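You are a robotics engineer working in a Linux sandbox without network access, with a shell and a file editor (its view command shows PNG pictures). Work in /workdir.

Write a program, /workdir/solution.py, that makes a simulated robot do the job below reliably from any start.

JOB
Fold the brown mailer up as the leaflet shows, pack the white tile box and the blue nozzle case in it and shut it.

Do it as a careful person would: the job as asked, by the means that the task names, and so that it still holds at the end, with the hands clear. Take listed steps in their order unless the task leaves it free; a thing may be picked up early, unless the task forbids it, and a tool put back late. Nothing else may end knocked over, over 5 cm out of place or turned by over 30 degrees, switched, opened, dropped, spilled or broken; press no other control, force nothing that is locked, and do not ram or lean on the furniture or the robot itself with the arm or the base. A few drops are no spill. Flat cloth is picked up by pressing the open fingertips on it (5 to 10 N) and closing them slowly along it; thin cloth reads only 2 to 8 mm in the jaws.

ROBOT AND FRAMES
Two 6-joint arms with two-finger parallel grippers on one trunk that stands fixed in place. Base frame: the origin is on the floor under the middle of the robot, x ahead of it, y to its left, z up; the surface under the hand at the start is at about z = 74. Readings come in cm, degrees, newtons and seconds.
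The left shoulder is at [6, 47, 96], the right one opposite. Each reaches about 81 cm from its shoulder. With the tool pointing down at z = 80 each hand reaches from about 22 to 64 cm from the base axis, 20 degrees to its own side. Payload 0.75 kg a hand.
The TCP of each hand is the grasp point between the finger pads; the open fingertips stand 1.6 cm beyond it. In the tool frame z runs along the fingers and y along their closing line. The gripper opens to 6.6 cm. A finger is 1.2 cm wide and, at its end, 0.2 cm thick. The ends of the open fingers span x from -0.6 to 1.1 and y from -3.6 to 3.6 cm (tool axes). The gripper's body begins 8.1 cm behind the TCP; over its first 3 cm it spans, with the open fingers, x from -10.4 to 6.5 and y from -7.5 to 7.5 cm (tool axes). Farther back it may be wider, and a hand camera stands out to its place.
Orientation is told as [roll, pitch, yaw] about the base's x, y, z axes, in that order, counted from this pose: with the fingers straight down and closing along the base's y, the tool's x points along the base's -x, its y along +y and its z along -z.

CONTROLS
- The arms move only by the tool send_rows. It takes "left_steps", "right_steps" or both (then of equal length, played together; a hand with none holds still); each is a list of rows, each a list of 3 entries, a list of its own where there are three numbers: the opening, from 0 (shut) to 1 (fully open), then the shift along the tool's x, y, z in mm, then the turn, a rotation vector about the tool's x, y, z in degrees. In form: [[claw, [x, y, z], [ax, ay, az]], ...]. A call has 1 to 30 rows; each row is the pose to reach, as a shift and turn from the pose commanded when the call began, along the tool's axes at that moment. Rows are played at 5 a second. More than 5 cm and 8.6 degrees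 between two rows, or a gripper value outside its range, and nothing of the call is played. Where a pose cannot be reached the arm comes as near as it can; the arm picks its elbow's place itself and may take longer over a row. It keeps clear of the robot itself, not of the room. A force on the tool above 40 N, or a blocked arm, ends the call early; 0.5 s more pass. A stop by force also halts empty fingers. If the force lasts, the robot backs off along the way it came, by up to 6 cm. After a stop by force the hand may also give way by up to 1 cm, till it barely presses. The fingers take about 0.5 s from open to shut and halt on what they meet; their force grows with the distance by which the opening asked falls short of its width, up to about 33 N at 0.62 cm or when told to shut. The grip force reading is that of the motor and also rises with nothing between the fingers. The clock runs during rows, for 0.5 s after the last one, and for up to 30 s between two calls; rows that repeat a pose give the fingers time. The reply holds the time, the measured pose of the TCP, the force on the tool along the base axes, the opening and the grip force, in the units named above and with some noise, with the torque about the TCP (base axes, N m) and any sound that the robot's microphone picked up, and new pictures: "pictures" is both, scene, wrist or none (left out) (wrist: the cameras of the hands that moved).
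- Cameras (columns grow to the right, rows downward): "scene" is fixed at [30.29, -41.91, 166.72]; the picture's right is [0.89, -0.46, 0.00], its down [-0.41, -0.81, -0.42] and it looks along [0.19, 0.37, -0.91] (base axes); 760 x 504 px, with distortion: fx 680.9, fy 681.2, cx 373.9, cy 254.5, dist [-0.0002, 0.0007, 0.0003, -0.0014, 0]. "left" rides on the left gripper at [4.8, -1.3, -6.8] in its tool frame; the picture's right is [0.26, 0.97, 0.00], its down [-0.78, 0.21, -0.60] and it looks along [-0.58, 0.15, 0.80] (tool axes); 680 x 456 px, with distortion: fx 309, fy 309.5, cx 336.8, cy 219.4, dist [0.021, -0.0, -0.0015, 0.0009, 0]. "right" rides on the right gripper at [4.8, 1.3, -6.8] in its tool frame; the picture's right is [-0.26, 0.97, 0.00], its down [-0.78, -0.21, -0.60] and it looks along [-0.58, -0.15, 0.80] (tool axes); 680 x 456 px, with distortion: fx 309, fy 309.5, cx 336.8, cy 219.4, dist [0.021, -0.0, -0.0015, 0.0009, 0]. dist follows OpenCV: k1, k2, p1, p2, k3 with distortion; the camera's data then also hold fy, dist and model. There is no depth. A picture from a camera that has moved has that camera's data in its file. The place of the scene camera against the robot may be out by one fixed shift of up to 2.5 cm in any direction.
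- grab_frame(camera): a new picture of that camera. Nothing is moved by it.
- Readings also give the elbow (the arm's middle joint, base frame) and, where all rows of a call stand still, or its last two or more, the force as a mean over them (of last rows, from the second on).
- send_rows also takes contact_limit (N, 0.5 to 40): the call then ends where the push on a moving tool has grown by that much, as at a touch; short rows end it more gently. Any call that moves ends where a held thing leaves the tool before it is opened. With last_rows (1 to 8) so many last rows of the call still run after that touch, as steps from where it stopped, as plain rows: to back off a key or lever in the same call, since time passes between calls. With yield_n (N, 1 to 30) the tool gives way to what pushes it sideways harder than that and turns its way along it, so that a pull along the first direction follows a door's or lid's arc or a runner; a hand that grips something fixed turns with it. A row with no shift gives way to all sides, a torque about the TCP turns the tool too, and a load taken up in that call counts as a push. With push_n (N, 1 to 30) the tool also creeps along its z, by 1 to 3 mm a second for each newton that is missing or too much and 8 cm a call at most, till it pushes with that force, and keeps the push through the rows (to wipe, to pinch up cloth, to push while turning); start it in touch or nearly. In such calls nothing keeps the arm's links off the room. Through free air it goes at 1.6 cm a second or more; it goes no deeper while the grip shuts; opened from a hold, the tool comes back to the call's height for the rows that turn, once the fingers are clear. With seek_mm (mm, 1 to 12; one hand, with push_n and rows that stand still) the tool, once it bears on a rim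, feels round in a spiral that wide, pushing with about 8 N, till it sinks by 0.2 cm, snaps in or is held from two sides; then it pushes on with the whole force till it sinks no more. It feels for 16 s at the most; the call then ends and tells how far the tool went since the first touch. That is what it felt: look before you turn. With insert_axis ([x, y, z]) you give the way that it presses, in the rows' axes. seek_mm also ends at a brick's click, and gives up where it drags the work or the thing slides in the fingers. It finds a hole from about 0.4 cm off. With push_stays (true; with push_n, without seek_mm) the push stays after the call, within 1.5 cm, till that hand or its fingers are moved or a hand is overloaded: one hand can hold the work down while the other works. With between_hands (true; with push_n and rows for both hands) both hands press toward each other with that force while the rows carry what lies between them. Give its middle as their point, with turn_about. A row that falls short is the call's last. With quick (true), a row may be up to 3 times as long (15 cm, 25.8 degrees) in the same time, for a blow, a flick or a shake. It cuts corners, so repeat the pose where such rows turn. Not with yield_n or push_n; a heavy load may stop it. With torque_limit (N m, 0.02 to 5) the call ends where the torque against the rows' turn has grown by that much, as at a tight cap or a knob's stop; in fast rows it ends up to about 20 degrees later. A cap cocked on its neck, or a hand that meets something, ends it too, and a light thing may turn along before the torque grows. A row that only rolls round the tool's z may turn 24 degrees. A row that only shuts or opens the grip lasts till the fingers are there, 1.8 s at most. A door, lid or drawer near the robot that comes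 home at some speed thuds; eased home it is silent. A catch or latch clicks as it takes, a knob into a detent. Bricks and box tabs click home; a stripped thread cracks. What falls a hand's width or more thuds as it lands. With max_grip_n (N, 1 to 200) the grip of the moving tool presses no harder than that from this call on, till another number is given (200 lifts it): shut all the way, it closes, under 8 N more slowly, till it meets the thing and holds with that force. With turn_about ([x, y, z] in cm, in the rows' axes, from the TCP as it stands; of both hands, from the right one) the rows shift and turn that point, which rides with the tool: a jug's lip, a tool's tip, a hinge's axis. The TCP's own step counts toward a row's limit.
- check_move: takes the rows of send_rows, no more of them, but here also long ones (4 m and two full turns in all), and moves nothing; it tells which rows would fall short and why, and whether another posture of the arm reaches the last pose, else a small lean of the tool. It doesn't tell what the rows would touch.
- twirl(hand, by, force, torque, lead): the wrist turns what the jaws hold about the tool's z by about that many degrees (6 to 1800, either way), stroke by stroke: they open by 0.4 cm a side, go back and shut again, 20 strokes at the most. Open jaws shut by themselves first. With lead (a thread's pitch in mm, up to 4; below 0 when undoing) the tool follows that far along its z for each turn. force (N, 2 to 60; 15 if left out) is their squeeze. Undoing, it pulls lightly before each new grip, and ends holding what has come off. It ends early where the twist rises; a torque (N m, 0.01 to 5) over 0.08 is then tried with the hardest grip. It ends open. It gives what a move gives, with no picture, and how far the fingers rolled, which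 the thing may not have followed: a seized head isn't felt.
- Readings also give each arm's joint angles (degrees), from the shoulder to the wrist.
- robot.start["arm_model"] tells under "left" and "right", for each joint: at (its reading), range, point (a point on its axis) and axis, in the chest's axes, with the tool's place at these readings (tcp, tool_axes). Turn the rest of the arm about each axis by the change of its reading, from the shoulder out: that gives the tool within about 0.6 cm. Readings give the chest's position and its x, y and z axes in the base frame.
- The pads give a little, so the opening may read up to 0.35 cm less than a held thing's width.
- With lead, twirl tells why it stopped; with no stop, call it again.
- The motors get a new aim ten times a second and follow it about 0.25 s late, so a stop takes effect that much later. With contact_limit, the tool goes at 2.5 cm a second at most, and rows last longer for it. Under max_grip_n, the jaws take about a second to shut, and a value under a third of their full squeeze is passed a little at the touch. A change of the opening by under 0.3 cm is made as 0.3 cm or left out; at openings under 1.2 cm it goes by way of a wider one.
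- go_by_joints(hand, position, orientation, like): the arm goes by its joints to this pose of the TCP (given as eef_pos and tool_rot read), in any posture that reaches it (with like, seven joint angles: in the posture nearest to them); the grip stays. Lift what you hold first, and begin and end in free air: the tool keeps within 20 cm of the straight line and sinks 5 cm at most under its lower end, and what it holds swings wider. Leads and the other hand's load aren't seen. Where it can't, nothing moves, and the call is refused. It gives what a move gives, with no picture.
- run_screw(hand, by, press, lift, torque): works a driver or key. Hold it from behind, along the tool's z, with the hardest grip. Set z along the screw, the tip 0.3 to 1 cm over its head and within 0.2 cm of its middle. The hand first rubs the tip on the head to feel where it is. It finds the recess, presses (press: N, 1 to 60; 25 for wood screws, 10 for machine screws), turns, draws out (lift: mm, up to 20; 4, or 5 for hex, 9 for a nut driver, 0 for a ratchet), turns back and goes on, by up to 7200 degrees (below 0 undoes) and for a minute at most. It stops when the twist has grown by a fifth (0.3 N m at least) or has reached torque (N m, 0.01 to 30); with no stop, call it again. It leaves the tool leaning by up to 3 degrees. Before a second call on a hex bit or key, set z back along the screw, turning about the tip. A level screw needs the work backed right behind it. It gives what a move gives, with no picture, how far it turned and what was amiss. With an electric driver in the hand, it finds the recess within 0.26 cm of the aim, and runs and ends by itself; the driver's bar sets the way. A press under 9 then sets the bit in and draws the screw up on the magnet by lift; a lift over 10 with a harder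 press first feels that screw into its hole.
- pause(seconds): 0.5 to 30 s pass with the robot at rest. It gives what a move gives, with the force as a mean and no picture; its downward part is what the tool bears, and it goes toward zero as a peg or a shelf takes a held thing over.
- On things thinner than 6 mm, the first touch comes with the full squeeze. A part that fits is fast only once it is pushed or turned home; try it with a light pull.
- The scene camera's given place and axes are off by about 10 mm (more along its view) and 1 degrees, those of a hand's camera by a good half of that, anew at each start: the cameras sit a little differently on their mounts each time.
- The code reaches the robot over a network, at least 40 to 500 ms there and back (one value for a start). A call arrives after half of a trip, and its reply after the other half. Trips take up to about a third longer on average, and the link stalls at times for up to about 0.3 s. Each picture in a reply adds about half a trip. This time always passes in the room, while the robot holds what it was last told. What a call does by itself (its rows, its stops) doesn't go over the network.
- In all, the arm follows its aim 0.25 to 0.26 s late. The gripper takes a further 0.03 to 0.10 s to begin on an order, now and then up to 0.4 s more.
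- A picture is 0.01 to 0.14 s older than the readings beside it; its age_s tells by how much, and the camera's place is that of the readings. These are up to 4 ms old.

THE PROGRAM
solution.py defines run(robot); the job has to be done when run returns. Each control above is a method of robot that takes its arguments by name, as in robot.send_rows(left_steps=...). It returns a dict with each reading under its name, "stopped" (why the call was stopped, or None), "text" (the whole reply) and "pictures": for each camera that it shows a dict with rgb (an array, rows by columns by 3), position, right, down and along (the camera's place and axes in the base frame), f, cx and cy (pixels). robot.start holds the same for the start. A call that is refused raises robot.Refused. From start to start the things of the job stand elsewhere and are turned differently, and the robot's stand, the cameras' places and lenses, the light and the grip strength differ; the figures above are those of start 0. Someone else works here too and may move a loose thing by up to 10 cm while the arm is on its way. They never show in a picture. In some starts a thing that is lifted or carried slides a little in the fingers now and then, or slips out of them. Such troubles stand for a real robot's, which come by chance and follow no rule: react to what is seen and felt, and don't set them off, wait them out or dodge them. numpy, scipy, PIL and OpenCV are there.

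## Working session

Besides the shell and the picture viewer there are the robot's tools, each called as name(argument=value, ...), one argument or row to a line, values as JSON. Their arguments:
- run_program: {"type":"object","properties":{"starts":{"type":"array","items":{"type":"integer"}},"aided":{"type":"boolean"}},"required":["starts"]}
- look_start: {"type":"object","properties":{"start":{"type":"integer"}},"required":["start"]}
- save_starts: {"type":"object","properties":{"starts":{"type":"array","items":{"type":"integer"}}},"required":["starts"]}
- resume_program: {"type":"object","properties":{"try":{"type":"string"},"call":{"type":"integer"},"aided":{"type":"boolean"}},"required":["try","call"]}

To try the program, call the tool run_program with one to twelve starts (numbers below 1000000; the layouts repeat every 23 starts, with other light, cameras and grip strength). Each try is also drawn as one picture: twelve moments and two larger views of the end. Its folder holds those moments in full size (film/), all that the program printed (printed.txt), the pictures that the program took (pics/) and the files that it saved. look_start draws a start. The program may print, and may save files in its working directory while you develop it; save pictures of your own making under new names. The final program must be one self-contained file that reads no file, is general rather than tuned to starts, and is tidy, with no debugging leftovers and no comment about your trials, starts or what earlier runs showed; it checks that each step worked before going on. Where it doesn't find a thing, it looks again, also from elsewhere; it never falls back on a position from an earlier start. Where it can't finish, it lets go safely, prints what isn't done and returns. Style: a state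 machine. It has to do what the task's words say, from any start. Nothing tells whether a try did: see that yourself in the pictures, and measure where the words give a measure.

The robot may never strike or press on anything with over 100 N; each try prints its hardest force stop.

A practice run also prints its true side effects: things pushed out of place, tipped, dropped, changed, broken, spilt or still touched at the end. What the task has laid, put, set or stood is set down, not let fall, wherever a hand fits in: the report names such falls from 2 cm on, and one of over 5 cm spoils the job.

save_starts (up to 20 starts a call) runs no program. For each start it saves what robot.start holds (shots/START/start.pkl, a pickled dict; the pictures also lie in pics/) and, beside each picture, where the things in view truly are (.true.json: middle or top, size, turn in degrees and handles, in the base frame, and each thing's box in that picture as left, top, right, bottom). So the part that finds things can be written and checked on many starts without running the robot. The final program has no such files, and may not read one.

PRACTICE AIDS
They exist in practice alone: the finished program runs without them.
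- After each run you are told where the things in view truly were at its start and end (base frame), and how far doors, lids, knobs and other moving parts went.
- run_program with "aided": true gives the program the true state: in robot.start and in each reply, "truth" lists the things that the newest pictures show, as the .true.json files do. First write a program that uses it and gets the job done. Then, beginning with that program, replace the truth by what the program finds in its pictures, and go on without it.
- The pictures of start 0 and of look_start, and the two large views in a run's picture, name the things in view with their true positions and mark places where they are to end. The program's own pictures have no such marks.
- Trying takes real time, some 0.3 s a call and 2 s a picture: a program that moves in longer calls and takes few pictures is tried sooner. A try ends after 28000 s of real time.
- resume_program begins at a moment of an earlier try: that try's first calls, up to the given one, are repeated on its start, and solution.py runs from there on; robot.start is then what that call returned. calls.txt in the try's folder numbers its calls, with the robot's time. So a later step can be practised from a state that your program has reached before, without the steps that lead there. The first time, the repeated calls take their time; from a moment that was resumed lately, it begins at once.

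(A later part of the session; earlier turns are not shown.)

```bash
cd /workdir; cat src/a_motion.py
```

```text
import copy
import cv2
import numpy as np
from collections import Counter, namedtuple
from contextlib import suppress
from enum import Enum
from scipy.optimize import least_squares
from scipy.spatial import cKDTree
from scipy.spatial.transform import Rotation

# Units are cm, degrees and newtons throughout.
EX, EY, EZ = np.eye(3)
ZERO = np.zeros(3)
TABLE = 74
SIDE = {"left": 1, "right": -1}
OTHER = {"left": "right", "right": "left"}


class Trouble(Exception):
    """A step cannot be finished."""


def require(condition, complaint):
    if not condition:
        raise Trouble(complaint)


# ---------------------------------------------------------------- geometry

def sin(a):
    return np.sin(np.radians(a))


def cos(a):
    return np.cos(np.radians(a))


def vec(*v):
    return np.array(v, float)


def norm(v):
    return float(np.linalg.norm(v))


def unit(v):
    return np.asarray(v, float) / norm(v)


def rot(v):
    """Rotation matrix of a rotation vector."""
    return cv2.Rodrigues(np.radians(np.asarray(v, float)))[0]


def rotvec(R):
    return Rotation.from_matrix(R).as_rotvec(degrees=True)


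def heading(v):
    return float(np.degrees(np.arctan2(v[1], v[0])))


def wrap(angle, period=360):
    return (angle + period / 2) % period - period / 2


def tool(z, x):
    """Tool axes with the fingers along z and the camera side toward x."""
    z = unit(z)
    x = unit(x - z * (x @ z))
    return np.stack([x, np.cross(z, x), z], 1)


def aim(hand, azimuth, elevation, roll):
    """Tool axes for a hand that reaches in from its own side of the mailer.

    Azimuth swings the wrist toward the lid. At roll 0 the camera hangs below
    the fingers, at -90 it faces the robot, at 180 it is on top."""
    s = SIDE[hand]
    flat = vec(sin(azimuth), s * cos(azimuth), 0)
    below = flat * sin(elevation) - EZ * cos(elevation)
    across = vec(cos(azimuth), -s * sin(azimuth), 0)
    return tool(-flat * cos(elevation) - EZ * sin(elevation), below * cos(roll) + across * sin(roll))


# -------------------------------------------------------------------- arms

# A goal for a hand in the mailer's frame: the point midway between the
# fingertips, the tool's axes, the opening and the force that it is to exert.
Key = namedtuple("Key", "p R grip force", defaults=[ZERO])

TIP = 1.6
HALF_OPENING = 3.3
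JOINTS = [0, 1, 3, 4, 5, 6]
JOINT_STIFFNESS = vec(.75, 4, 4, .175, .65, .175)
JOINT_LAG = vec(.18, .75, .5, .1, .3, .25)
JOINT_SAG = vec(0, .45, -.1, 0, .1, 0)


def pad_key(p, R, grip=0, force=ZERO):
    """The key that has p midway between the ends of the pads."""
    return Key(p - .45 * R[:, 0], R, grip, force)


def finger_key(p, R, grip, side, force=ZERO):
    """The key that puts the pad of the finger on the given side at p."""
    return pad_key(p - R[:, 1] * np.sign(R[:, 1] @ side) * HALF_OPENING * grip, R, grip, force)


def shifted(key, by):
    return key._replace(p=key.p + by)


class Arm:
    """Kinematics of one arm, its calibration and what it has been told."""

    def __init__(self, name, start):
        model = start["arm_model"][name]
        chest = vec(0, 0, round(start["chest position"][2]))
        self.name = name
        self.zero = np.array(model["at"])[JOINTS]
        self.limits = np.array(model["range"])[JOINTS]
        self.points = np.array(model["point"])[JOINTS] + chest
        self.axes = np.array([unit(a) for a in np.array(model["axis"])[JOINTS]])
        self.tcp = np.array(model["tcp"]) + chest
        self.tcp_axes = Rotation.from_matrix(np.array(model["tool_axes"]).T).as_matrix()
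        self.shoulder = vec(6, 47 * SIDE[name], chest[2])
        # Joint offsets, camera shift and turn, shoulder shift and turn.
        self.errors = np.zeros(18)
        self.grip = 1.0
        self.lagging = np.zeros(6)
        self.trim = np.zeros(6)
        self.read(start)
        self.reset(sure=True)

    def chain(self, q):
        R, t, points, axes = np.eye(3), ZERO, [], []
        for point, axis, angle in zip(self.points, self.axes, q - self.zero):
            points.append(R @ point + t)
            axes.append(R @ axis)
            Q = rot(axis * angle)
            t, R = t + R @ (point - Q @ point), R @ Q
        return R @ self.tcp + t, R @ self.tcp_axes, np.array(points), np.array(axes)

    def invert(self, p, R, q):
        """Joint angles near q for a pose as the motors read it, and what is left over."""
        weight = vec(1, 1, 1, .3, .3, .3)
        for _ in range(40):
            p_now, R_now, points, axes = self.chain(q)
            miss = np.r_[p - p_now, rotvec(R @ R_now.T)] * weight
            if norm(miss) < .005:
                break
            J = np.vstack([np.radians(np.cross(axes, p_now - points)).T, axes.T]) * weight[:, None]
            dq = np.linalg.solve(J.T @ J + 1e-4 * np.eye(6), J.T @ miss)
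            q = np.clip(q + dq * min(1, 15 / np.abs(dq).max()), *self.limits.T)
        return q, norm(miss)

    def true_tcp(self, q, errors=None):
        e = self.errors if errors is None else errors
        p, R = self.chain(q + e[:6])[:2]
        B = rot(e[15:])
        return B @ (p - self.shoulder) + self.shoulder + e[12:15], B @ R

    def tip(self, q):
        p, R = self.true_tcp(q)
        return p + TIP * R[:, 2], R

    def solve(self, tip, R, q):
        e = self.errors
        B = rot(e[15:])
        p = B.T @ (tip - TIP * R[:, 2] - self.shoulder - e[12:15]) + self.shoulder
        q, miss = self.invert(p, B.T @ R, q + e[:6])
        return q - e[:6], miss

    def read(self, reply):
        R = Rotation.from_euler("xyz", reply[self.name + "_tool_rot"], degrees=True).as_matrix()
        q = np.array(reply[self.name + "_joint angles"])[JOINTS]
        self.measured = self.invert(np.array(reply[self.name + "_eef_pos"]), R * [-1, 1, -1], q)[0]
        self.width = reply[self.name + "_gripper_width"]

    def reset(self, sure=False):
        """After a stop the robot's commanded pose is about the one where it stands."""
        self.goal, self.force, self.sure = self.measured.copy(), ZERO, sure
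        self.command = self.chain(self.goal)[:2]

    def rest(self):
        """At rest in free air after a stop, what the arm is off its goal tells the commanded pose exactly."""
        if not self.sure:
            (p, R), (p_goal, R_goal) = self.chain(self.measured)[:2], self.chain(self.goal)[:2]
            self.command, self.sure = (self.command[0] + p - p_goal, R @ R_goal.T @ self.command[1]), True

    def lead(self, q, force):
        """The pose to command so that the soft joints stand at q and exert this force."""
        self.lagging = np.clip(self.lagging + (q - self.goal) / .25, -1, 1)
        self.goal, self.force = q, force
        p, R, points, axes = self.chain(q)
        torque = np.cross(axes, p + TIP * R[:, 2] - points) @ force / 100
        return self.chain(q + JOINT_LAG * self.lagging - JOINT_SAG + self.trim + torque / JOINT_STIFFNESS)[:2]


class Rig:
    """Moves both hands through keys that are given in the mailer's frame."""

    def __init__(self, robot):
        self.robot = robot
        self.arms = {name: Arm(name, robot.start) for name in SIDE}
        self.origin, self.axes = vec(35, 0, TABLE), np.eye(3)
        self.clicks = 0

    def call(self, control, **arguments):
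        reply = getattr(self.robot, control)(**arguments)
        if "left_eef_pos" in reply:
            for arm in self.arms.values():
                arm.read(reply)
        self.clicks += "heard: click" in reply["text"]
        return reply

    def local(self, p, R):
        return self.axes.T @ (p - self.origin), self.axes.T @ R

    def from_base(self, key):
        """A key that is given in the robot's base frame."""
        return Key(*self.local(key.p, key.R), key.grip, self.axes.T @ key.force)

    def key(self, hand):
        """What the hand was last told."""
        arm = self.arms[hand]
        return self.from_base(Key(*arm.tip(arm.goal), arm.grip, arm.force))

    def at(self, hand):
        """Where the fingertips have got to."""
        arm = self.arms[hand]
        return self.local(*arm.tip(arm.measured))[0]

    def lag(self, hand):
        return self.key(hand).p - self.at(hand)

    def joints(self, hand, p, R, q):
        q, miss = self.arms[hand].solve(self.origin + self.axes @ p, self.axes @ R, q)
        require(miss < .5, f"a pose is out of the {hand} arm's reach")
        return q

    def posture(self, hand, key):
        """Joint angles for a key with the wrist bent downward, or None if it is out of reach."""
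        arm = self.arms[hand]
        for forearm, roll in ((0, 0), (70, -110), (-70, 110), (40, 110), (-40, -110)):
            q, miss = arm.solve(self.origin + self.axes @ key.p, self.axes @ key.R, vec(45, 35, 95, forearm, 50, roll))
            if miss < .1 and q[4] > 0 and q[2] > 25:
                return q
        return None

    def travel(self, paths, **options):
        """Move through free air by the joints; each hand goes through its keys at its own pace."""
        plan = {}
        for hand, keys in paths.items():
            arm, plan[hand] = self.arms[hand], []
            q, arm.trim = arm.goal, np.zeros(6)
            for key in keys:
                end = self.posture(hand, key)
                require(end is not None, f"a pose is out of the {hand} arm's reach")
                way = [arm.tip(q + (end - q) * u) for u in np.linspace(0, 1, 9)]
                count = int(np.ceil(8 * max(max(norm(b[0] - a[0]) / 3.8, norm(rotvec(a[1].T @ b[1])) / 7.8, .1)
                                            for a, b in zip(way, way[1:]))))
                plan[hand] += [(q + (end - q) * u, key.grip, ZERO) for u in np.arange(1, count + 1) / count]
                q = end
        count = max(map(len, plan.values()))
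        self.play({hand: rows + rows[-1:] * (count - len(rows)) for hand, rows in plan.items()}, **options)
        for hand in paths:
            self.arms[hand].rest()

    def go(self, paths, step=.7, turn=6.5, dwell=0, **options):
        """Play each hand's keys in straight lines; keys of the same index are reached together."""
        last = {hand: self.key(hand) for hand in paths}
        plan = {hand: [] for hand in paths}
        for i in range(max(map(len, paths.values()))):
            goal = {hand: keys[min(i, len(keys) - 1)] for hand, keys in paths.items()}
            count = int(np.ceil(max(max(1, norm(goal[h].p - a.p) / step, norm(rotvec(a.R.T @ goal[h].R)) / turn,
                                        norm((goal[h].force - a.force) * [1, 1, .3]) / 2) for h, a in last.items())))
            for hand, a in last.items():
                b = goal[hand]
                q = plan[hand][-1][0] if plan[hand] else self.arms[hand].goal
                swing = rotvec(a.R.T @ b.R)
                for u in np.arange(1, count + 1) / count:
                    q = self.joints(hand, a.p + (b.p - a.p) * u, a.R @ rot(swing * u), q)
                    plan[hand].append((q, a.grip + (b.grip - a.grip) * u, a.force + (b.force - a.force) * u))
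            last = goal
        self.play({hand: rows + rows[-1:] * dwell for hand, rows in plan.items()}, **options)

    def play(self, plan, **options):
        """Send rows of joint goals, opening and force."""
        poses = {hand: [(*self.arms[hand].command, self.arms[hand].grip)] for hand in plan}
        for rows in zip(*plan.values()):
            ends = {h: (*self.arms[h].lead(q, self.axes @ force), grip) for h, (q, grip, force) in zip(plan, rows)}
            moves = {h: (p - poses[h][-1][0], rotvec(poses[h][-1][1].T @ R)) for h, (p, R, _) in ends.items()}
            count = int(np.ceil(max(max(1, norm(d) / 4.8, norm(w) / 8.3) for d, w in moves.values())))
            for hand, (d, w) in moves.items():
                p, R, _ = poses[hand][-1]
                poses[hand] += [(p + d * u, R @ rot(w * u), ends[hand][2]) for u in np.arange(1, count + 1) / count]
        for i in range(0, len(next(iter(poses.values()))) - 1, 30):
            steps = {}
            for hand, track in poses.items():
                (p0, R0, _), *batch = track[i:i + 31]
                steps[hand + "_steps"] = [[float(np.clip(grip, 0, 1)), (10 * R0.T @ (p - p0)).tolist(),
                                           rotvec(R0.T @ R).tolist()] for p, R, grip in batch]
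                self.arms[hand].command, self.arms[hand].grip = batch[-1][:2], batch[-1][2]
            reply = self.call("send_rows", **steps, **options)
            short = [hand for hand in SIDE if hand + " hand out of reach" in reply["text"]]
            for hand in SIDE if reply["stopped"] else short:
                self.arms[hand].reset()
            if reply["stopped"] or short:
                raise Trouble(f"a move was cut short ({reply['stopped'] or 'out of reach'})")

    def lift(self, hand, by):
        """Take the load off a hand and move it straight away."""
        key = self.key(hand)._replace(force=ZERO)
        self.go({hand: [key, shifted(key, by)]}, step=2)

    def settle(self, *hands, tolerance=.12):
        """In free air, trim the joints' commands until the fingertips are at their goal. That lasts till it travels on."""
        for _ in range(3):
            off = [hand for hand in hands if norm(self.lag(hand)) > tolerance]
            if not off:
                return
            for arm in map(self.arms.get, off):
                miss = arm.goal - arm.measured
                miss[np.abs(miss) < .06] = 0
                arm.trim = arm.trim + miss * np.where(np.sign(miss) * arm.lagging > .9, .8, .3)
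                arm.lagging = np.where(miss != 0, np.sign(miss), arm.lagging)
            self.play({hand: [(self.arms[hand].goal, self.arms[hand].grip, ZERO)] * 2 for hand in off})
```

```bash
cd /workdir; W=500 python3 dev/ov.py 058_start9 463 058_start1 478
```

```text
(no output)
```

View /tmp/a.png

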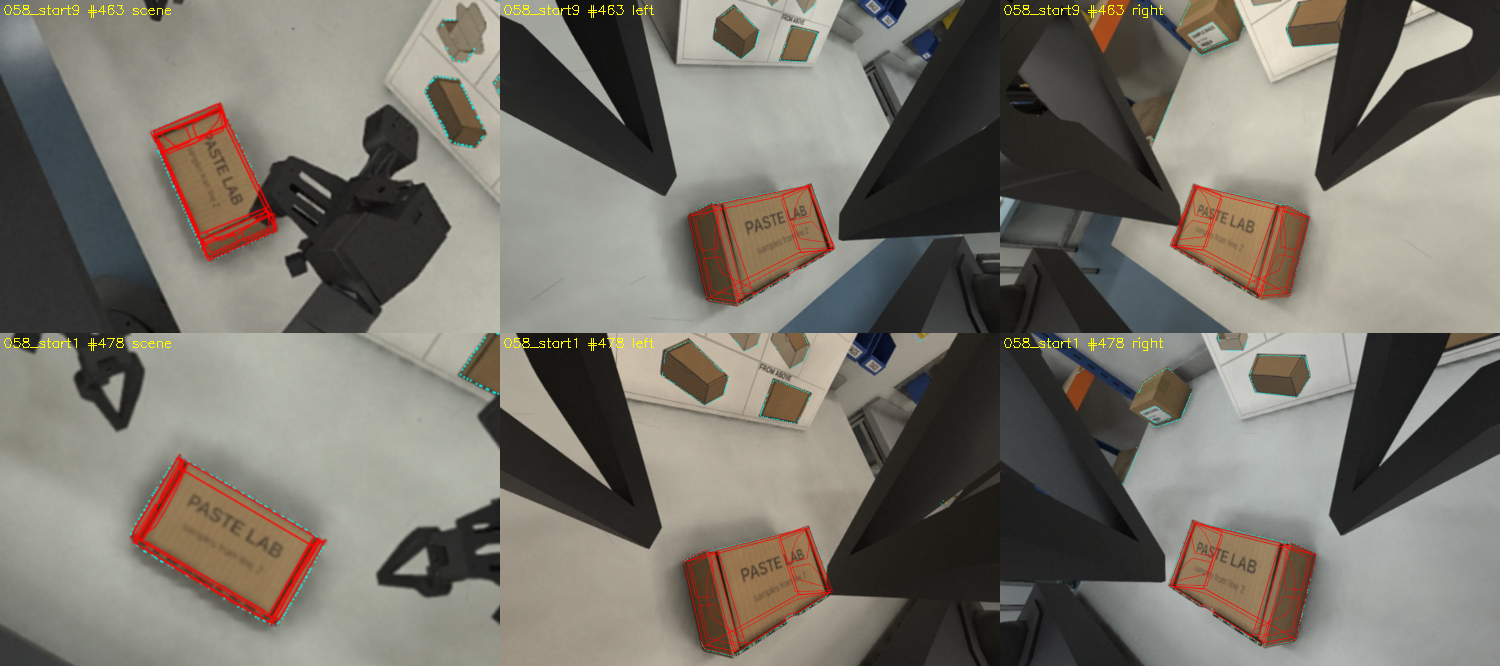

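```bash
cd /workdir; for d in runs/058_*; do grep 'shut:705' $d/out.txt | head -5 | tail -3 | cut -c1-200; echo; done | head -50
```

```text
 #442 785s shut:705 |l[-2.5  1.7  6.9] d[ 0.2  0.5 -0.5] F[-9  8  6] w6.59 |err[-0.  -0.2] 1 rW=91 F=89 B=91 L=88 lW=91 T=92
 #443 786s shut:705 |l[-2.4  1.7  6.7] d[ 0.3  0.4 -0.2] F[ 4 -3 14] w6.52 |err[-0.1 -0.1] 1 rW=91 F=89 B=91 L=92 lW=91 T=88
 #444 787s shut:705 |l[-2.4  1.8  6.6] d[ 0.3  0.5 -0.3] F[-4  2 19] w6.52 |err[-0.1 -0.1] 1 rW=91 F=89 B=91 L=92 lW=91 T=88

 #471 737s shut:705 |l[-2.7  1.6  7.1] d[ 0.   0.4 -0.3] F[-8  9  7] w6.6 |err[ 1.1 -0.1] 2 lW=90 B=91 F=89 rW=89 L=85 T=94
 #472 738s shut:705 |l[-2.7  1.6  6.7] d[ 0.1  0.4 -0.2] F[-1  1 12] w6.53 |err[ 1.1 -0.1] 2 lW=90 B=91 F=89 rW=89 L=92 T=88
 #473 739s shut:705 |l[-2.6  1.7  6.6] d[ 0.1  0.5 -0.2] F[-5  4 20] w6.48 |err[ 1.1 -0.1] 2 lW=90 B=91 F=89 rW=89 L=92 T=88

 #448 700s shut:705 |l[-2.5  1.8  6.8] d[ 0.2  0.6 -0.7] F[-8  7  6] w6.55 |err[-0.6 -0. ] -1 lP=80 lI=99 F=89 B=91 lW=90 rW=90 L=89 T=90
 #449 702s shut:705 |l[-2.3  1.7  6.6] d[ 0.5  0.5 -0.4] F[ 1  0 16] w6.48 |err[-0.7 -0. ] -1 lP=80 lI=99 F=89 B=91 lW=90 rW=90 L=92 T=88
 #450 703s shut:705 |l[-2.3  1.9  6.5] d[ 0.5  0.6 -0.4] F[-5  3 22] w6.48 |err[-0.7 -0. ] -1 lP=80 lI=99 F=89 B=91 lW=90 rW=90 L=92 T=88

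 #575 1022s shut:705 |l[-2.4  1.7  6.9] d[ 0.3  0.5 -0.5] F[-8  8  5] w6.55 |err[0.8 0.1] 1 rW=90 T=89 L=91 B=91 lW=91 F=90
 #576 1024s shut:705 |l[-2.4  1.7  6.7] d[ 0.4  0.5 -0.2] F[ 2 -3 15] w6.47 |err[0.8 0.1] 1 rW=90 T=88 L=92 B=91 lW=91 F=90
 #577 1025s shut:705 |l[-2.4  1.8  6.6] d[ 0.3  0.6 -0.2] F[-2  0 21] w6.47 |err[0.8 0.1] 1 rW=90 T=88 L=92 B=91 lW=91 F=89

 #459 762s shut:705 |l[-2.4  1.6  6.9] d[ 0.3  0.4 -0.5] F[-6  5  6] w6.59 |err[ 0.4 -0.1] 0 lW=92 B=91 L=90 F=89 T=90 rW=89
 #460 763s shut:705 |l[-2.3  1.7  6.7] d[ 0.4  0.5 -0.2] F[-1  1 17] w6.51 |err[ 0.4 -0.1] 0 lW=92 B=91 L=92 F=89 T=88 rW=89
 #461 764s shut:705 |l[-2.3  1.7  6.6] d[ 0.4  0.5 -0.2] F[-2  3 22] w6.47 |err[ 0.4 -0.1] 0 lW=92 B=91 L=92 F=89 T=88 rW=89

 #459 789s shut:705 |l[-2.4  1.7  7.1] d[ 0.3  0.4 -0.4] F[-7  8  6] w6.6 |err[0.5 0.1] 1 F=89 B=91 lW=91 L=86 T=94 rW=89
 #460 790s shut:705 |l[-2.3  1.6  6.7] d[ 0.5  0.4 -0.2] F[ 0 -2 13] w6.5 |err[0.5 0.1] 1 F=89 B=91 lW=91 L=92 T=88 rW=89
 #461 791s shut:705 |l[-2.3  1.7  6.6] d[ 0.4  0.5 -0.2] F[-1  1 18] w6.53 |err[0.5 0.1] 1 F=89 B=91 lW=91 L=92 T=88 rW=89

 #440 748s shut:705 |l[-2.5  1.7  7.1] d[ 0.3  0.4 -0.3] F[-8  6  6] w6.57 |err[ 0.4 -0.1] 0 F=89 lW=92 B=91 rW=90 L=85 T=94
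 #441 749s shut:705 |l[-2.4  1.7  6.7] d[ 0.3  0.5 -0.2] F[ 0  0 13] w6.51 |err[ 0.4 -0.1] 0 F=89 lW=92 B=91 rW=90 L=92 T=88
 #442 750s shut:705 |l[-2.4  1.8  6.6] d[ 0.3  0.6 -0.2] F[ 4 -5 17] w6.49 |err[ 0.4 -0.1] 0 F=89 lW=92 B=91 rW=90 L=92 T=88

 #494 867s shut:705 |l[-2.4  1.6  7. ] d[ 0.3  0.3 -0.4] F[-8  6  5] w6.6 |err[ 1.5 -0.2] 2 rW=90 F=89 B=91 L=86 lW=91 T=93
 #495 868s shut:705 |l[-2.4  1.6  6.7] d[ 0.4  0.4 -0.2] F[-5  4 14] w6.53 |err[ 1.5 -0.2] 2 rW=90 F=89 B=91 L=92 lW=91 T=88
 #496 870s shut:705 |l[-2.3  1.6  6.6] d[ 0.4  0.4 -0.2] F[-4  2 22] w6.47 |err[ 1.5 -0.2] 2 rW=90 F=89 B=91 L=92 lW=91 T=88

 #508 992s shut:705 |l[-2.3  1.6  6.8] d[ 0.4  0.4 -0.6] F[-7  6  7] w6.53 |err[1.  0.1] 2 F=89 B=91 lW=90 L=91 T=89 rW=91
 #509 993s shut:705 |l[-2.2  1.5  6.7] d[ 0.6  0.3 -0.2] F[ 1  1 18] w6.37 |err[1.  0.1] 2 F=89 B=91 lW=90 L=92 T=88 rW=91
 #510 995s shut:705 |l[-2.2  1.6  6.6] d[ 0.5  0.4 -0.2] F[-3  1 23] w6.37 |err[1.  0.1] 2 F=89 B=91 lW=90 L=92 T=88 rW=91

 #479 729s shut:705 |l[-2.4  1.6  7.1] d[ 0.3  0.4 -0.3] F[-8  9  6] w6.57 |err[0.1 0.1] 0 lI=99 lP=80 lW=92 B=91 F=89 rW=89 L=85 T=94
 #480 730s shut:705 |l[-2.4  1.6  6.7] d[ 0.4  0.4 -0.2] F[ 3 -5 13] w6.5 |err[0.1 0.1] 0 lI=99 lP=80 lW=92 B=91 F=89 rW=89 L=92 T=88
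 #481 731s shut:705 |l[-2.4  1.7  6.6] d[ 0.4  0.4 -0.2] F[ 3 -5 18] w6.5 |err[0.1 0.1] 0 lI=99 lP=80 lW=92 B=91 F=89 rW=89 L=92 T=88

 #548 844s shut:705 |l[-2.4  1.5  6.9] d[ 0.3  0.2 -0.5] F[-7  6  5] w6.6 |err[ 1.  -0.4] 1 rW=89 lP=80 lI=99 F=89 L=89 B=91 lW=90 T=91
 #549 845s shut:705 |l[-2.2  1.5  6.7] d[ 0.5  0.2 -0.2] F[-6  6 16] w6.46 |err[ 0.9 -0.4] 1 rW=89 lP=80 lI=99 F=89 L=92 B=91 lW=90 T=88
 #550 846s shut:705 |l[-2.2  1.5  6.7] d[ 0.5  0.3 -0.1] F[-3  1 21] w6.46 |err[ 0.9 -0.4] 1 rW=89 lP=80 lI=99 F=89 L=92 B=91 lW=90 T=88

 #456 878s shut:705 |l[-2.5  1.5  6.9] d[ 0.2  0.3 -0.5] F[-3  2  6] w6.57 |err[-0.   0.1] 1 lP=81 lI=98 F=89 rW=90 B=91 L=90 lW=93 T=90
 #457 880s shut:705 |l[-2.4  1.4  6.7] d[ 0.3  0.2 -0.2] F[ 2 -4 16] w6.43 |err[-0.   0.1] 1 lP=81 lI=98 F=89 rW=90 B=91 L=92 lW=93 T=88
 #458 881s shut:705 |l[-2.4  1.5  6.6] d[ 0.3  0.3 -0.2] F[-6  6 20] w6.43 |err[-0.   0.1] 1 lP=81 lI=98 F=89 rW=90 B=91 L=92 lW=93 T=88
```

```bash
cd /workdir; awk '/^== BACK/{n++} n>=1&&n<=2' runs/058_start15/out.txt | cut -c1-230 | head -60
```

```text
== BACK #142 233s 21:22 F=88
 #143 237s raise_back:327 |l[15.8 13.4  1.4] d[ 0.4  0.5 -0.6] F[-11   6   6] w3.3 |err[0.6 0.1] -1 F=88
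 #144 239s slip_under:373<raise_back:328 |r[-4.4 -5.3  4.7] d[0.2 0.2 0.3] F[ 7  9 -5] w0.21 |err[0.3 0.7] -2 tilt6 F=88
 #145 241s slip_under:374<raise_back:328 |l[16.4 10.6  1.4] d[ 1.   1.5 -0.5] F[-10  10   8] w3.3 |err[0.3 0.7] -1 tilt6 F=88
 #146 243s slip_under:375<raise_back:328 |r[-4.8 -4.7  3.9] d[0.  0.1 0.1] F[ 7 10  9] w0.21 |err[0.3 0.6] 1 F=86
 #147 246s raise_back:329 |r[-1.9 -4.9  3. ] d[ 0.4 -0.1 -0. ] F[-9 -6 15] w0.23 |err[0.4 0.6] 0 F=132
 #148 249s raise_back:330 |r[-5.8 -4.6  3.7] d[-0.   0.2 -0. ] F[ 7 10 -7] w2.31 |err[0.4 0.6] 1 F=67
 #149 251s raise_back:331 |r[-3.   1.6  7.8] d[-0.3  0.1 -0.2] F[ -6 -10   2] w0.0 |err[0.4 0.6] 1 F=67
LOOK #150 p55 raise_back:337  err[0.5 0.2] 0 mis[0] F=67/67 B=2/1 L=-1/0 lW=6/3 (0.1s)
 #151 252s press_base:148<raise_back:340 |r[-2.9  1.6  3.1] d[-0.2  0.1 -0.2] F[0 1 4] w0.0 |err[0.6 0.2] 0 lW=3 F=67
 #152 254s press_base:149<raise_back:340 |r[-2.8  1.4  0.3] d[-0.1 -0.1  0.1] F[-1 -3 20] w0.0 |err[0.5 0.1] 0 lW=3 F=67
 #153 256s raise_back:343 |l[16.1 10.7  1.2] d[ 2.3  2.7 -0. ] F[ 4  6 11] w2.54 |err[0.5 0.1] 0 B=2 lW=6 F=67
 #154 257s pinch:142<raise_back:344 |l[15.9 10.2  1.3] d[2.2 2.3 0.1] F[6 3 8] w0.5 |err[0.6 0.2] 1 lW=23 F=67
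TROUBLE the fingers have not got far enough onto the wing at ['<lambda>:57', 'raise_back:345', 'require:25']
Could not fold the back wall up: the fingers have not got far enough onto the wing.
 #155 259s withdraw:203<let_go:94 |l[15.3  9.9  0.7] d[-0.6 -0.3 -0.6] F[0 0 6] w1.39 |err[0.6 0.2] 1 lW=12 F=67
 #156 261s withdraw:204<let_go:94 |l[15.4 15.6 10.9] d[ 0.   0.7 -1.1] F[ 1 -1 -8] w1.49 |err[0.6 0.2] 1 lW=8 F=67
 #157 262s withdraw:203<let_go:94 |r[-2.5  1.4  0.5] d[0.3 0.  0.1] F[-2 -5  7] w0.99 |err[0.7 0.2] 1 lW=8 F=67
 #158 265s withdraw:204<let_go:94 |r[-3.9 -0.7 12. ] d[-0.1  0.2 -0. ] F[ 0  2 -8] w1.01 |err[0.8 0.3] 0 lW=8 F=67
 #159 270s inspect:131<let_go:100 |l[ 3.1 14.3 18.4] d[ 0.2  0.2 -0.6] F[ 6 -3 -4] w6.59 |r[  3.1 -14.1  19.1] d[ 0.1 -0.1 -0. ] F[-11  -6  -1] w6.59 |err[0.8 0.3] 0 lW=8 F=67?
LOOK #162 p56 inspect:132<let_go:100 lr err[0.6 0.1] -0 mis[0, 1, 1] F=67 B=-0 L=-0 lW=8/8 (1.6s)
== BACK #162 270s 21:23 lW=8 F=67?
 #163 277s take_wall:173<raise_back:326 |r[-8.2 -4.8  9. ] d[ 0.1 -0.   0.1] F[ 7 10 -6] w3.3 |err[0.6 0.1] -0 lW=8? F=67
LOOK #164 p59 take_wall:174<raise_back:326  err[0.6 0.1] -0 mis[0] F=67/67 B=0/-0 L=-1 lW=8 (0.1s)
 #165 280s take_wall:176<raise_back:326 |r[-5.8 -4.7  3.6] d[0.3 0.1 0. ] F[-5 -8  2] w1.3 |err[0.3 0.1] -0 lW=8? F=67
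 #166 281s pinch:142<pinch_wall:162 |r[-5.2 -4.6  3.8] d[0.9 0.2 0.2] F[-3 -7  5] w0.19 |err[0.5 0.1] 1 lW=8? F=81
 #167 283s pinch_wall:163<take_wall:177 |r[-4.8 -4.7  3.8] d[-0.2  0.1 -0. ] F[-5 -2 14] w0.19 |err[0.7 0.1] -0 lW=8? F=89
 #168 285s raise_back:327 |l[15.7 13.5  1.4] d[ 0.2  0.6 -0.6] F[-14   7   8] w3.3 |err[0.7 0.1] -0 lW=8 F=90
 #169 287s slip_under:373<raise_back:328 |r[-4.7 -5.5  4.5] d[-0.  -0.   0.1] F[ 7  8 -6] w0.19 |err[0.6 0.5] -1 tilt6 F=89
 #170 289s slip_under:374<raise_back:328 |l[16.3 10.4  1.4] d[ 0.8  1.2 -0.6] F[-14  10   9] w3.3 |err[0.4 0.7] -1 tilt6 lW=4 F=89
 #171 291s slip_under:375<raise_back:328 |r[-4.6 -5.1  3.8] d[ 0.2 -0.3 -0.1] F[ 7 10  8] w0.19 |err[0.3 0.6] 1 lW=7 F=87
 #172 293s raise_back:329 |r[-1.9 -5.2  2.9] d[ 0.3 -0.4 -0.1] F[-8 -5 17] w0.21 |err[0.4 0.6] -0 lW=8 F=132
 #173 296s raise_back:330 |r[-5.7 -4.9  3.6] d[ 0.1 -0.1 -0. ] F[ 6 10 -6] w2.29 |err[0.4 0.5] 1 lW=8 F=71
 #174 299s raise_back:331 |r[-2.8  1.4  7.9] d[-0.1 -0.1 -0.1] F[-6 -9  2] w0.0 |err[0.4 0.5] 1 lW=8 F=71
LOOK #175 p60 raise_back:337  err[0.6 0.1] 0 mis[0] F=71/71 B=1/-0 L=-1/0 lW=8/8 (0.1s)
 #176 300s press_base:148<raise_back:340 |r[-2.5  1.2  3.2] d[ 0.2 -0.3 -0.1] F[0 2 5] w0.0 |err[0.6 0.1] 0 lW=8 F=71
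 #177 302s press_base:149<raise_back:340 |r[-2.5  1.3  0.3] d[ 0.2 -0.2  0.1] F[-3 -3 18] w0.0 |err[0.6 0.1] 0 lW=8 F=71
 #178 304s raise_back:343 |l[15.8 10.6  1.2] d[ 2.1  2.6 -0. ] F[ 7  6 10] w2.54 |err[0.6 0.1] 0 lW=10 F=71
 #179 305s pinch:142<raise_back:344 |l[15.6  9.9  1.6] d[1.8 1.9 0.4] F[-4  7 14] w0.32 |err[0.6 0.2] 0 lW=30 F=71
TROUBLE the fingers have not got far enough onto the wing at ['<lambda>:57', 'raise_back:345', 'require:25']
Could not fold the back wall up: the fingers have not got far enough onto the wing.
 #180 306s withdraw:203<let_go:94 |l[14.9  9.7  0.7] d[-0.7 -0.2 -0.9] F[ 3 -3  3] w1.26 |err[0.6 0.2] 0 lW=16 F=71
 #181 309s withdraw:204<let_go:94 |l[15.2 15.3 11.2] d[ 0.1  0.7 -0.8] F[ 8 -3 -7] w1.32 |err[0.6 0.2] 0 lW=12 F=71
 #182 310s withdraw:203<let_go:94 |r[-2.1  1.3  0.5] d[ 0.4 -0.   0.1] F[-4 -5  7] w1.01 |err[0.7 0.2] 0 lW=12 F=71
 #183 313s withdraw:204<let_go:94 |r[-3.3 -1.  11.8] d[ 0.2 -0.1 -0.2] F[ 1  1 -7] w1.01 |err[0.8 0.4] 0 lW=12 F=71
 #184 318s inspect:131<let_go:100 |l[ 2.9 14.4 18.3] d[-0.1  0.3 -0.8] F[ 3 -2 -6] w6.55 |r[  3.1 -14.1  19.1] d[ 0.2 -0.1 -0.1] F[-11  -5  -1] w6.59 |err[0.8 0.4] 0 lW=12 F=71?
LOOK #187 p61 inspect:132<let_go:100 lr err[0.5 0.1] 0 mis[0, 1, 1] F=71 B=-0 L=-0 lW=12/12 (1.4s)
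```

```bash
cd /workdir; for d in runs/058_*; do echo $d $(grep workplace $d/out.txt); grep 'raise_back:327\|slip_under:374<raise_back\|raise_back:343\|raise_back:344' $d/out.txt | sed 's/slip_under:374<//; s/pinch:142<//' | cut -c1-130 | head -4; done
```

```text
runs/058_start0 workplace [36.1 0. 74. ]
 #121 202s raise_back:327 |l[15.2 12.7  2.2] d[-0.3 -0.2  0.3] F[-12   6   5] w3.31 |err[-0.8  0. ] -4 F=86
 #123 206s raise_back:328 |l[15.3  8.8  2.1] d[-0.1 -0.4  0.1] F[-13   7   6] w3.31 |err[-0.6  0.5] -2 tilt6 F=88
 #131 221s raise_back:343 |l[14.4  8.7  1.2] d[ 0.6  0.7 -0. ] F[1 4 5] w2.66 |err[-0.3 -0. ] 0 F=68 B=4 lW=12
 #132 222s raise_back:344 |l[14.3  8.4  1.2] d[ 0.6  0.4 -0. ] F[5 1 3] w0.18 |err[-0.3 -0. ] -1 F=68 L=2 lW=38
runs/058_start1 workplace [36.1 0. 74. ]
 #152 213s raise_back:327 |l[15.3 12.8  1.9] d[-0.2 -0.  -0.1] F[-10   6   6] w3.31 |err[0.7 0.1] -0 F=88
 #154 217s raise_back:328 |l[15.2  9.   2. ] d[-0.2 -0.2  0. ] F[-11   6   6] w3.31 |err[0.8 0.2] -0 tilt7 F=88
 #162 230s raise_back:343 |l[14.6  8.8  1.2] d[ 0.8  0.9 -0.1] F[2 2 5] w2.57 |err[ 0.7 -0.1] 1 lW=13 B=4 F=67
 #163 232s raise_back:344 |l[14.4  8.7  1.1] d[ 0.7  0.7 -0.1] F[-3  5  5] w0.19 |err[ 0.7 -0.1] -0 lW=37 F=67
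runs/058_start12 workplace [36.1 0. 74. ]
 #127 183s raise_back:327 |l[15.  12.8  1.9] d[-0.4 -0.1 -0. ] F[-12   4   6] w3.31 |err[-1.1  0.3] -3 F=85
 #129 186s raise_back:328 |l[15.3  9.   2. ] d[-0.1 -0.2  0.1] F[-12   7   5] w3.31 |err[-0.9  0.9] -2 tilt6 F=87
 #137 200s raise_back:343 |l[14.1  8.4  1.2] d[ 0.3  0.4 -0. ] F[2 2 3] w2.59 |err[-0.5  0.4] 0 F=66 B=5 lW=12
 #138 202s raise_back:344 |l[14.   8.2  1.2] d[0.2 0.2 0. ] F[3 1 3] w0.19 |err[-0.5  0.4] -1 F=66 lW=38
runs/058_start15 workplace [36.1 -2. 74. ]
 #143 237s raise_back:327 |l[15.8 13.4  1.4] d[ 0.4  0.5 -0.6] F[-11   6   6] w3.3 |err[0.6 0.1] -1 F=88
 #145 241s raise_back:328 |l[16.4 10.6  1.4] d[ 1.   1.5 -0.5] F[-10  10   8] w3.3 |err[0.3 0.7] -1 tilt6 F=88
 #153 256s raise_back:343 |l[16.1 10.7  1.2] d[ 2.3  2.7 -0. ] F[ 4  6 11] w2.54 |err[0.5 0.1] 0 B=2 lW=6 F=67
 #154 257s raise_back:344 |l[15.9 10.2  1.3] d[2.2 2.3 0.1] F[6 3 8] w0.5 |err[0.6 0.2] 1 lW=23 F=67
runs/058_start16 workplace [36.1 0. 74. ]
 #122 190s raise_back:327 |l[15.3 12.7  2.1] d[-0.1 -0.2  0.2] F[-8  4  5] w3.29 |err[-0.2  0.2] -2 F=87
 #124 194s raise_back:328 |l[15.3  8.9  2.2] d[-0.1 -0.3  0.3] F[-10   6   4] w3.29 |err[-0.2  0.4] -1 tilt8 F=88
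 #132 208s raise_back:343 |l[14.2  8.7  1.2] d[ 0.5  0.7 -0.1] F[1 2 4] w2.66 |err[0.  0.1] 0 lW=13 B=4 F=67
 #133 209s raise_back:344 |l[14.1  8.6  1.1] d[ 0.4  0.6 -0.1] F[-1  4  4] w0.18 |err[0.  0.1] -1 lW=38 L=2 F=67
runs/058_start17 workplace [36.1 0. 74. ]
 #141 220s raise_back:327 |l[15.4 12.8  2.1] d[-0.1 -0.1  0.1] F[-11   5   5] w3.3 |err[-0.1  0.2] -1 F=87
 #143 224s raise_back:328 |l[15.3  9.1  1.9] d[-0.1 -0.1 -0. ] F[-12   6   6] w3.3 |err[-0.   0.6] -2 tilt6 F=88
 #151 238s raise_back:343 |l[14.5  9.1  1.2] d[ 0.8  1.1 -0. ] F[4 1 5] w2.64 |err[0.1 0.2] -0 F=68 B=4 lW=10
 #152 240s raise_back:344 |l[14.5  8.9  1.2] d[ 0.7  0.9 -0. ] F[1 3 6] w0.23 |err[0.1 0.1] -0 F=68 lW=34
runs/058_start18 workplace [36.1 0. 74. ]
 #121 195s raise_back:327 |l[15.2 12.5  2.1] d[-0.2 -0.4  0.1] F[-10   4   6] w3.3 |err[-0.2 -0.1] -2 F=86
 #123 198s raise_back:328 |l[15.3  8.9  2. ] d[-0.2 -0.3  0.1] F[-11   6   4] w3.3 |err[-0.   0.4] -2 tilt6 F=88
 #131 212s raise_back:343 |l[14.4  8.7  1.2] d[ 0.6  0.8 -0. ] F[4 2 3] w2.64 |err[ 0.1 -0. ] 0 F=67 lW=12 B=4
 #132 214s raise_back:344 |l[14.3  8.5  1.1] d[ 0.5  0.5 -0.1] F[4 2 4] w0.18 |err[ 0.1 -0.1] -1 F=67 lW=37 L=2
runs/058_start2 workplace [36.1 0. 74. ]
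 #126 206s raise_back:327 |l[15.2 12.6  2.1] d[-0.2 -0.3  0.1] F[-11   5   5] w3.3 |err[0.9 0.2] -3 F=86
 #128 210s raise_back:328 |l[15.4  8.9  2.1] d[-0.1 -0.3  0.2] F[-12   7   6] w3.3 |err[1.1 0.5] -3 tilt7 F=88
 #136 225s raise_back:343 |l[14.3  8.6  1.2] d[ 0.6  0.6 -0. ] F[3 0 2] w2.66 |err[1.1 0.1] 0 F=67 B=4 lW=13
 #137 227s raise_back:344 |l[14.3  8.4  1.2] d[ 0.5  0.4 -0. ] F[3 0 3] w0.2 |err[1.1 0. ] 0 F=67 L=2 lW=37
runs/058_start21 workplace [36.1 0. 74. ]
 #148 274s raise_back:327 |l[15.5 13.2  1.4] d[ 0.1  0.3 -0.5] F[-10   5   6] w3.29 |err[0.2 0.3] -0 F=87
 #150 278s raise_back:328 |l[15.5  9.4  1.5] d[ 0.   0.3 -0.5] F[-9  5  5] w3.29 |err[0.  0.8] -0 tilt6 F=88
 #158 294s raise_back:343 |l[15.4  9.8  1.2] d[1.6 1.8 0. ] F[ 0  6 11] w2.74 |err[0.3 0.3] 0 F=69 B=2 lW=8
 #159 296s raise_back:344 |l[15.3  9.5  1.4] d[1.6 1.5 0.2] F[ 2 -1  4] w0.39 |err[0.4 0.3] 1 F=69 lW=29
runs/058_start6 workplace [36.1 0. 74. ]
 #145 197s raise_back:327 |l[15.4 12.8  2.1] d[-0.1 -0.1  0.1] F[-11   5   5] w3.31 |err[-0.5  0.2] -2 F=86
 #147 201s raise_back:328 |l[15.5  9.1  2.1] d[ 0.  -0.1  0.1] F[-12   7   6] w3.31 |err[-0.3  0.6] -1 tilt7 F=88
 #155 214s raise_back:343 |l[14.4  8.8  1.2] d[ 0.7  0.8 -0.1] F[1 3 4] w2.66 |err[0.  0.2] 1 lW=11 B=4 F=66
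 #156 215s raise_back:344 |l[14.4  8.6  1.3] d[0.6 0.6 0. ] F[2 2 4] w0.19 |err[0.  0.2] -0 lW=37 F=66
runs/058_start7 workplace [36.1 0. 74. ]
 #174 239s raise_back:327 |l[15.5 12.8  1.9] d[ 0.  -0.1 -0.1] F[-6  3  5] w3.3 |err[ 0.4 -0.2] -1 F=87
 #176 243s raise_back:328 |l[15.4  9.   2. ] d[-0.1 -0.2  0.1] F[-13   7   5] w3.3 |err[0.3 0.4] -1 tilt7 F=88
 #184 256s raise_back:343 |l[14.7  9.2  1.3] d[1.  1.2 0. ] F[5 4 5] w2.65 |err[ 0.5 -0.2] -1 F=67 B=3 lW=11
 #185 258s raise_back:344 |l[14.7  8.9  1.3] d[0.9 0.9 0.1] F[-2  5  6] w0.24 |err[ 0.5 -0.2] -1 F=67 lW=34
runs/058_start9 workplace [36.1 0. 74. ]
 #118 220s raise_back:327 |l[15.2 12.5  2.2] d[-0.2 -0.4  0.3] F[-10   5   6] w3.3 |err[-0.5  0.2] -3 F=85
 #120 224s raise_back:328 |l[15.2  9.   2.2] d[-0.2 -0.2  0.2] F[-12   6   5] w3.3 |err[-0.3  0.6] -2 tilt7 F=87
 #128 241s raise_back:343 |l[14.2  8.6  1.2] d[ 0.4  0.6 -0. ] F[3 1 3] w2.69 |err[-0.2  0.3] 1 F=68 B=4 lW=12
 #129 242s raise_back:344 |l[14.1  8.4  1.2] d[ 0.3  0.4 -0.1] F[-3  3  4] w0.21 |err[-0.2  0.2] -0 F=68 L=2 lW=37
```

```bash
cd /workdir; sed -n 1,75p runs/058_start15/out.txt | cut -c1-190 | grep -v '^SPOT\|^FIND\|^     '
```

```text
== SURVEY #0 0s 21:13 
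 #1 3s stand_back:135<survey:106 |l[-7.3 32.4 25.8] d[-0.3  0.4 -0.2] F[ 8 -4  2] w6.59 |r[ -7.1 -32.1  26.3] d[-0.1 -0.1  0.3] F[8 5 2] w6.59 
 #3 7s survey:120 |l[-3.6 -2.2 13.9] d[-0.1  0.3 -1. ] F[-7 12  1] w6.59 
 #5 9s survey:120 |l[ 1.2  6.6 12.1] d[ 0.2  0.6 -1. ] F[ 12 -10  -4] w6.59 
 #7 13s survey:120 |l[ 0.   0.5 14.5] d[-0.   0.5 -1.1] F[ 10 -12  -4] w6.59 
 #9 15s survey:120 |l[ 4.7  5.5 13. ] d[ 0.1  0.6 -0.9] F[ 1 -1  4] w6.59 
 #11 18s survey:120 |l[ 4.5 -4.3 15.2] d[-0.2  0.2 -1. ] F[-13  15  -1] w6.59 
 #13 24s survey:120 |l[ 1.2  4.9 13.1] d[-0.1  0.5 -1.1] F[  8 -11  -3] w6.59 
 #16 28s stand_back:135<survey:123 |l[-7.  32.2 25.8] d[ 0.   0.2 -0.2] F[ 6 -4  1] w6.59 |r[ -7.3 -32.2  26.2] d[-0.3 -0.2  0.2] F[ 3  2 -1] w6.59 
 #17 30s survey:120 |r[ -3.4 -14.2  15.3] d[0.1 0.1 0.3] F[-7 -8  0] w6.59 
 #19 32s survey:120 |r[  0.8 -23.1  13.2] d[-0.1 -0.2 -0. ] F[0 0 3] w6.59 
 #21 36s survey:120 |r[  0.2 -17.2  15.8] d[-0.  -0.1  0.1] F[11  5 -3] w6.59 
 #23 38s survey:120 |r[  4.6 -22.   13.9] d[-0.2 -0.1  0.1] F[2 0 5] w6.59 
 #25 41s survey:120 |r[  4.6 -12.5  16.3] d[-0.1  0.   0. ] F[-8 -7  0] w6.59 
 #27 47s survey:120 |r[  1.2 -21.4  14.4] d[-0.1 -0.2  0.1] F[ 9  8 -3] w6.59 
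 #30 51s stand_back:135<survey:123 |l[ 9.  32.1 25.7] d[ 0.   0.1 -0.3] F[-9  2 -3] w6.59 |r[  9.  -32.2  26.1] d[ 0.  -0.2  0.1] F[ 2  0 -6] w6.59 
   calibrated 13 rms [0.1 0.2 0.1 0.2 0.1 0.3 0.2 0.2 0.3 0.2 0.3 0.6 0.3] err[0.6 0.2] -0
 #32 55s stand_back:135<find:218 |l[-34.3  16.2  26.2] d[-0.3  0.2  0.2] F[7 5 4] w6.59 |r[ 21.5 -15.9  26.2] d[ 0.1 -0.2  0.2] F[2 8 4] w6.59 |err[0.6 0.2] -0 
   workplace [36.1 -2.  74. ]
== CLEAR #33 55s 21:15 
 #34 59s slide:236<pull_nearer:248 |l[ 1.6 32.7  9.2] d[-0.2  0.1 -0.7] F[-18 -10   1] w0.0 |err[0.6 0.2] -0 
 #35 66s slide:237<pull_nearer:248 |l[-8.1 28.4  0.3] d[-1.1 -0.1 -1.6] F[14  7 -6] w0.0 |err[0.6 0.2] -0 
 #36 68s slide:238<pull_nearer:248 |l[-7.5 28.6  9.2] d[-0.6  0.2 -0.7] F[ 3  1 -7] w0.0 |err[0.6 0.2] -0 
 #37 70s stand_back:135<find:218 |l[-34.2  16.2  25.9] d[-0.2  0.1 -0.1] F[7 4 2] w6.59 |r[ 21.5 -16.1  26.1] d[ 0.1 -0.3  0.1] F[1 4 0] w6.59 |err[0.6 0.2] -0 
TROUBLE a pose is out of the left arm's reach at ['pick:258', 'pull_nearer:248', 'slide:236', 'travel:260', 'require:25']
Could not make room for the folding: a pose is out of the left arm's reach.
 #39 72s withdraw:203<let_go:94 |l[-34.7  16.2  25.8] d[-0.4  0.  -0.1] F[5 4 3] w6.59 |err[0.6 0.2] -0 
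 #40 74s withdraw:204<let_go:94 |l[-34.7  16.2  25.8] d[-0.4  0.  -0.1] F[5 4 4] w6.59 |err[0.6 0.2] -0 
 #41 75s withdraw:203<let_go:94 |r[ 21.5 -16.2  26.2] d[ 0.  -0.2  0.2] F[0 9 3] w6.59 |err[0.6 0.2] -0 
 #42 76s withdraw:204<let_go:94 |r[ 21.5 -16.3  26.2] d[ 0.  -0.2  0.1] F[-1  8  3] w6.59 |err[0.6 0.2] -0 
== CLEAR #42 76s 21:16 
 #43 77s stand_back:135<find:218 |l[-34.3  16.2  25.7] d[-0.3  0.1 -0.3] F[-5 -5 -4] w6.59 |r[ 21.5 -15.8  25.9] d[ 0.  -0.1 -0.1] F[ 0 -7 -4] w6.59 |err[0.6 0.2] -0 
 #45 81s pick:260<park:168 |r[ 24.  -14.4  12.1] d[ 0. -0.  0.] F[0 1 5] w6.59 |err[0.6 0.2] -0 
 #47 83s pick:268<park:168 |r[ 22.4 -12.7   6.1] d[-0.1  0.1  0.1] F[0 2 5] w6.59 |err[0.6 0.2] -0 
 #49 85s pick:268<park:168 |r[ 22.  -12.    3.8] d[0.  0.  0.2] F[1 2 5] w6.59 |err[0.6 0.2] -0 
 #50 86s pick:270<park:168 |r[ 21.9 -11.9   3.6] d[-0.   0.2  0. ] F[-1 -7  4] w6.59 |err[0.6 0.2] -0 
 #51 87s pick:270<park:168 |r[ 21.9 -12.4   3.4] d[-0.1 -0.4 -0.2] F[-1  0  3] w6.59 |err[0.6 0.2] -0 
 #52 88s pick:270<park:168 |r[ 21.9 -11.8   3.9] d[-0.1  0.3  0.3] F[-1  0 -7] w6.59 |err[0.6 0.2] -0 
 #54 91s pick:268<park:168 |r[ 21.1 -11.1   0.5] d[-0. -0. -0.] F[-1 -4  5] w6.59 |err[0.6 0.2] -0 
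 #55 94s pick:274<park:168 |r[ 21.1 -11.    0.4] d[-0.   0.1 -0.1] F[-1 -2  4] w3.95 |err[0.6 0.2] -0 
 #56 97s park:177<make_room:162 |r[ 35.6 -18.5   3.3] d[0.  0.3 0.2] F[ 4  6 -6] w3.95 |err[0.6 0.2] -0 
 #58 98s set_down:299<park:178 |r[ 35.7 -18.6   3.3] d[0.1 0.3 0.2] F[ 3  4 -4] w3.95 |err[0.6 0.2] -0 
 #59 100s set_down:300<park:178 |r[ 35.5 -18.9   2.9] d[-0.1 -0.1 -0.1] F[1 1 4] w3.95 |err[0.6 0.2] -0 
 #60 101s set_down:300<park:178 |r[ 35.6 -18.6   3.3] d[0.  0.2 0.3] F[-1  0 -8] w3.95 |err[0.6 0.2] -0 
 #61 102s set_down:300<park:178 |r[ 35.5 -18.9   2.9] d[-0.1 -0.1 -0.1] F[2 3 5] w3.95 |err[0.6 0.2] -0 
 #62 103s set_down:301<park:178 |r[ 35.5 -19.    1.8] d[-0.1 -0.2 -0.2] F[1 1 5] w3.95 |err[0.6 0.2] -0 
 #63 105s set_down:302<park:178 |r[ 35.4 -19.    0.3] d[-0.2 -0.2 -0.1] F[ 2 -1  8] w3.95 |err[0.6 0.2] -0 
 #64 107s set_down:304<park:178 |r[ 35.5 -19.    0.3] d[-0.1 -0.2 -0.1] F[1 2 1] w4.75 |err[0.6 0.2] -0 
 #65 109s set_down:306<park:178 |r[ 35.8 -18.9  11.5] d[ 0.2 -0.1 -0. ] F[ 0 -1 -8] w4.75 |err[0.6 0.2] -0 
 #66 111s stand_back:135<find:218 |l[-34.2  16.3  25.8] d[-0.2  0.2 -0.2] F[-1  0  0] w6.59 |r[ 21.6 -15.9  26.1] d[ 0.1 -0.1  0.1] F[ 0  1 -6] w6.59 |err[0.6 0.2] -0 
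== CENTRE #69 111s 21:17 
LOOK #70 p26 centre:208  err[0.6 0.2] -0 mis[0]  (0.1s)
 #71 118s centre:213 |l[-0.4 18.3  4.5] d[-0.4  0.3 -0.8] F[-12  -3   4] w0.0 |r[15.1 -4.2  5.1] d[ 0.1 -0.2 -0.2] F[-1 -4  3] w1.22 |err[0.6 0.2] -0 
LOOK #72 p27 centre:214  err[0.6 0.2] -0 mis[0]  (0.1s)
 #73 121s centre:216 |l[-0.3 18.3  0.3] d[-0.3  0.3  0. ] F[-8 -3 22] w0.0 |r[15.2 -4.2  0.3] d[ 0.2 -0.2  0. ] F[ 2 -1 13] w0.08 |err[0.5 0.2] -0 
 #74 128s centre:222 |l[-15.6  17.2   0.4] d[0.6 2.1 0.1] F[8 8 7] w0.0 |r[12.5 15.7  0.3] d[ 2.1 -1.4  0. ] F[  4 -17  13] w0.08 |err[-4.5 -3.6] -45 
 #75 129s centre:222 |l[-16.6  16.2   0.3] d[-0.5  1.1  0.1] F[9 7 6] w0.0 |r[11.5 17.5  0.3] d[1.1 0.4 0. ] F[  4 -16  12] w0.08 |err[-5.  -3.9] -50 
 #76 131s centre:223 |l[-16.6  15.4   4.6] d[-0.5  0.3 -0.6] F[ 1  0 -8] w0.0 |r[10.1 17.1  4.7] d[-0.3 -0.1 -0.6] F[ 1  1 -8] w0.08 |err[-4.9 -3.9] -50 
LOOK #77 p28 centre:208  err[0.6 0.2] -0 mis[0]  (0.1s)
 #78 134s centre:213 |l[ 0.1 11.9  4.6] d[ 0.1  0.4 -0.7] F[-10   6   2] w0.0 |r[  0.3 -11.5   5.4] d[ 0.3 -0.   0.1] F[ 8  9 -5] w0.08 |err[0.6 0.2] -0 
LOOK #79 p29 centre:214  err[0.6 0.2] -0 mis[0]  (0.1s)
```

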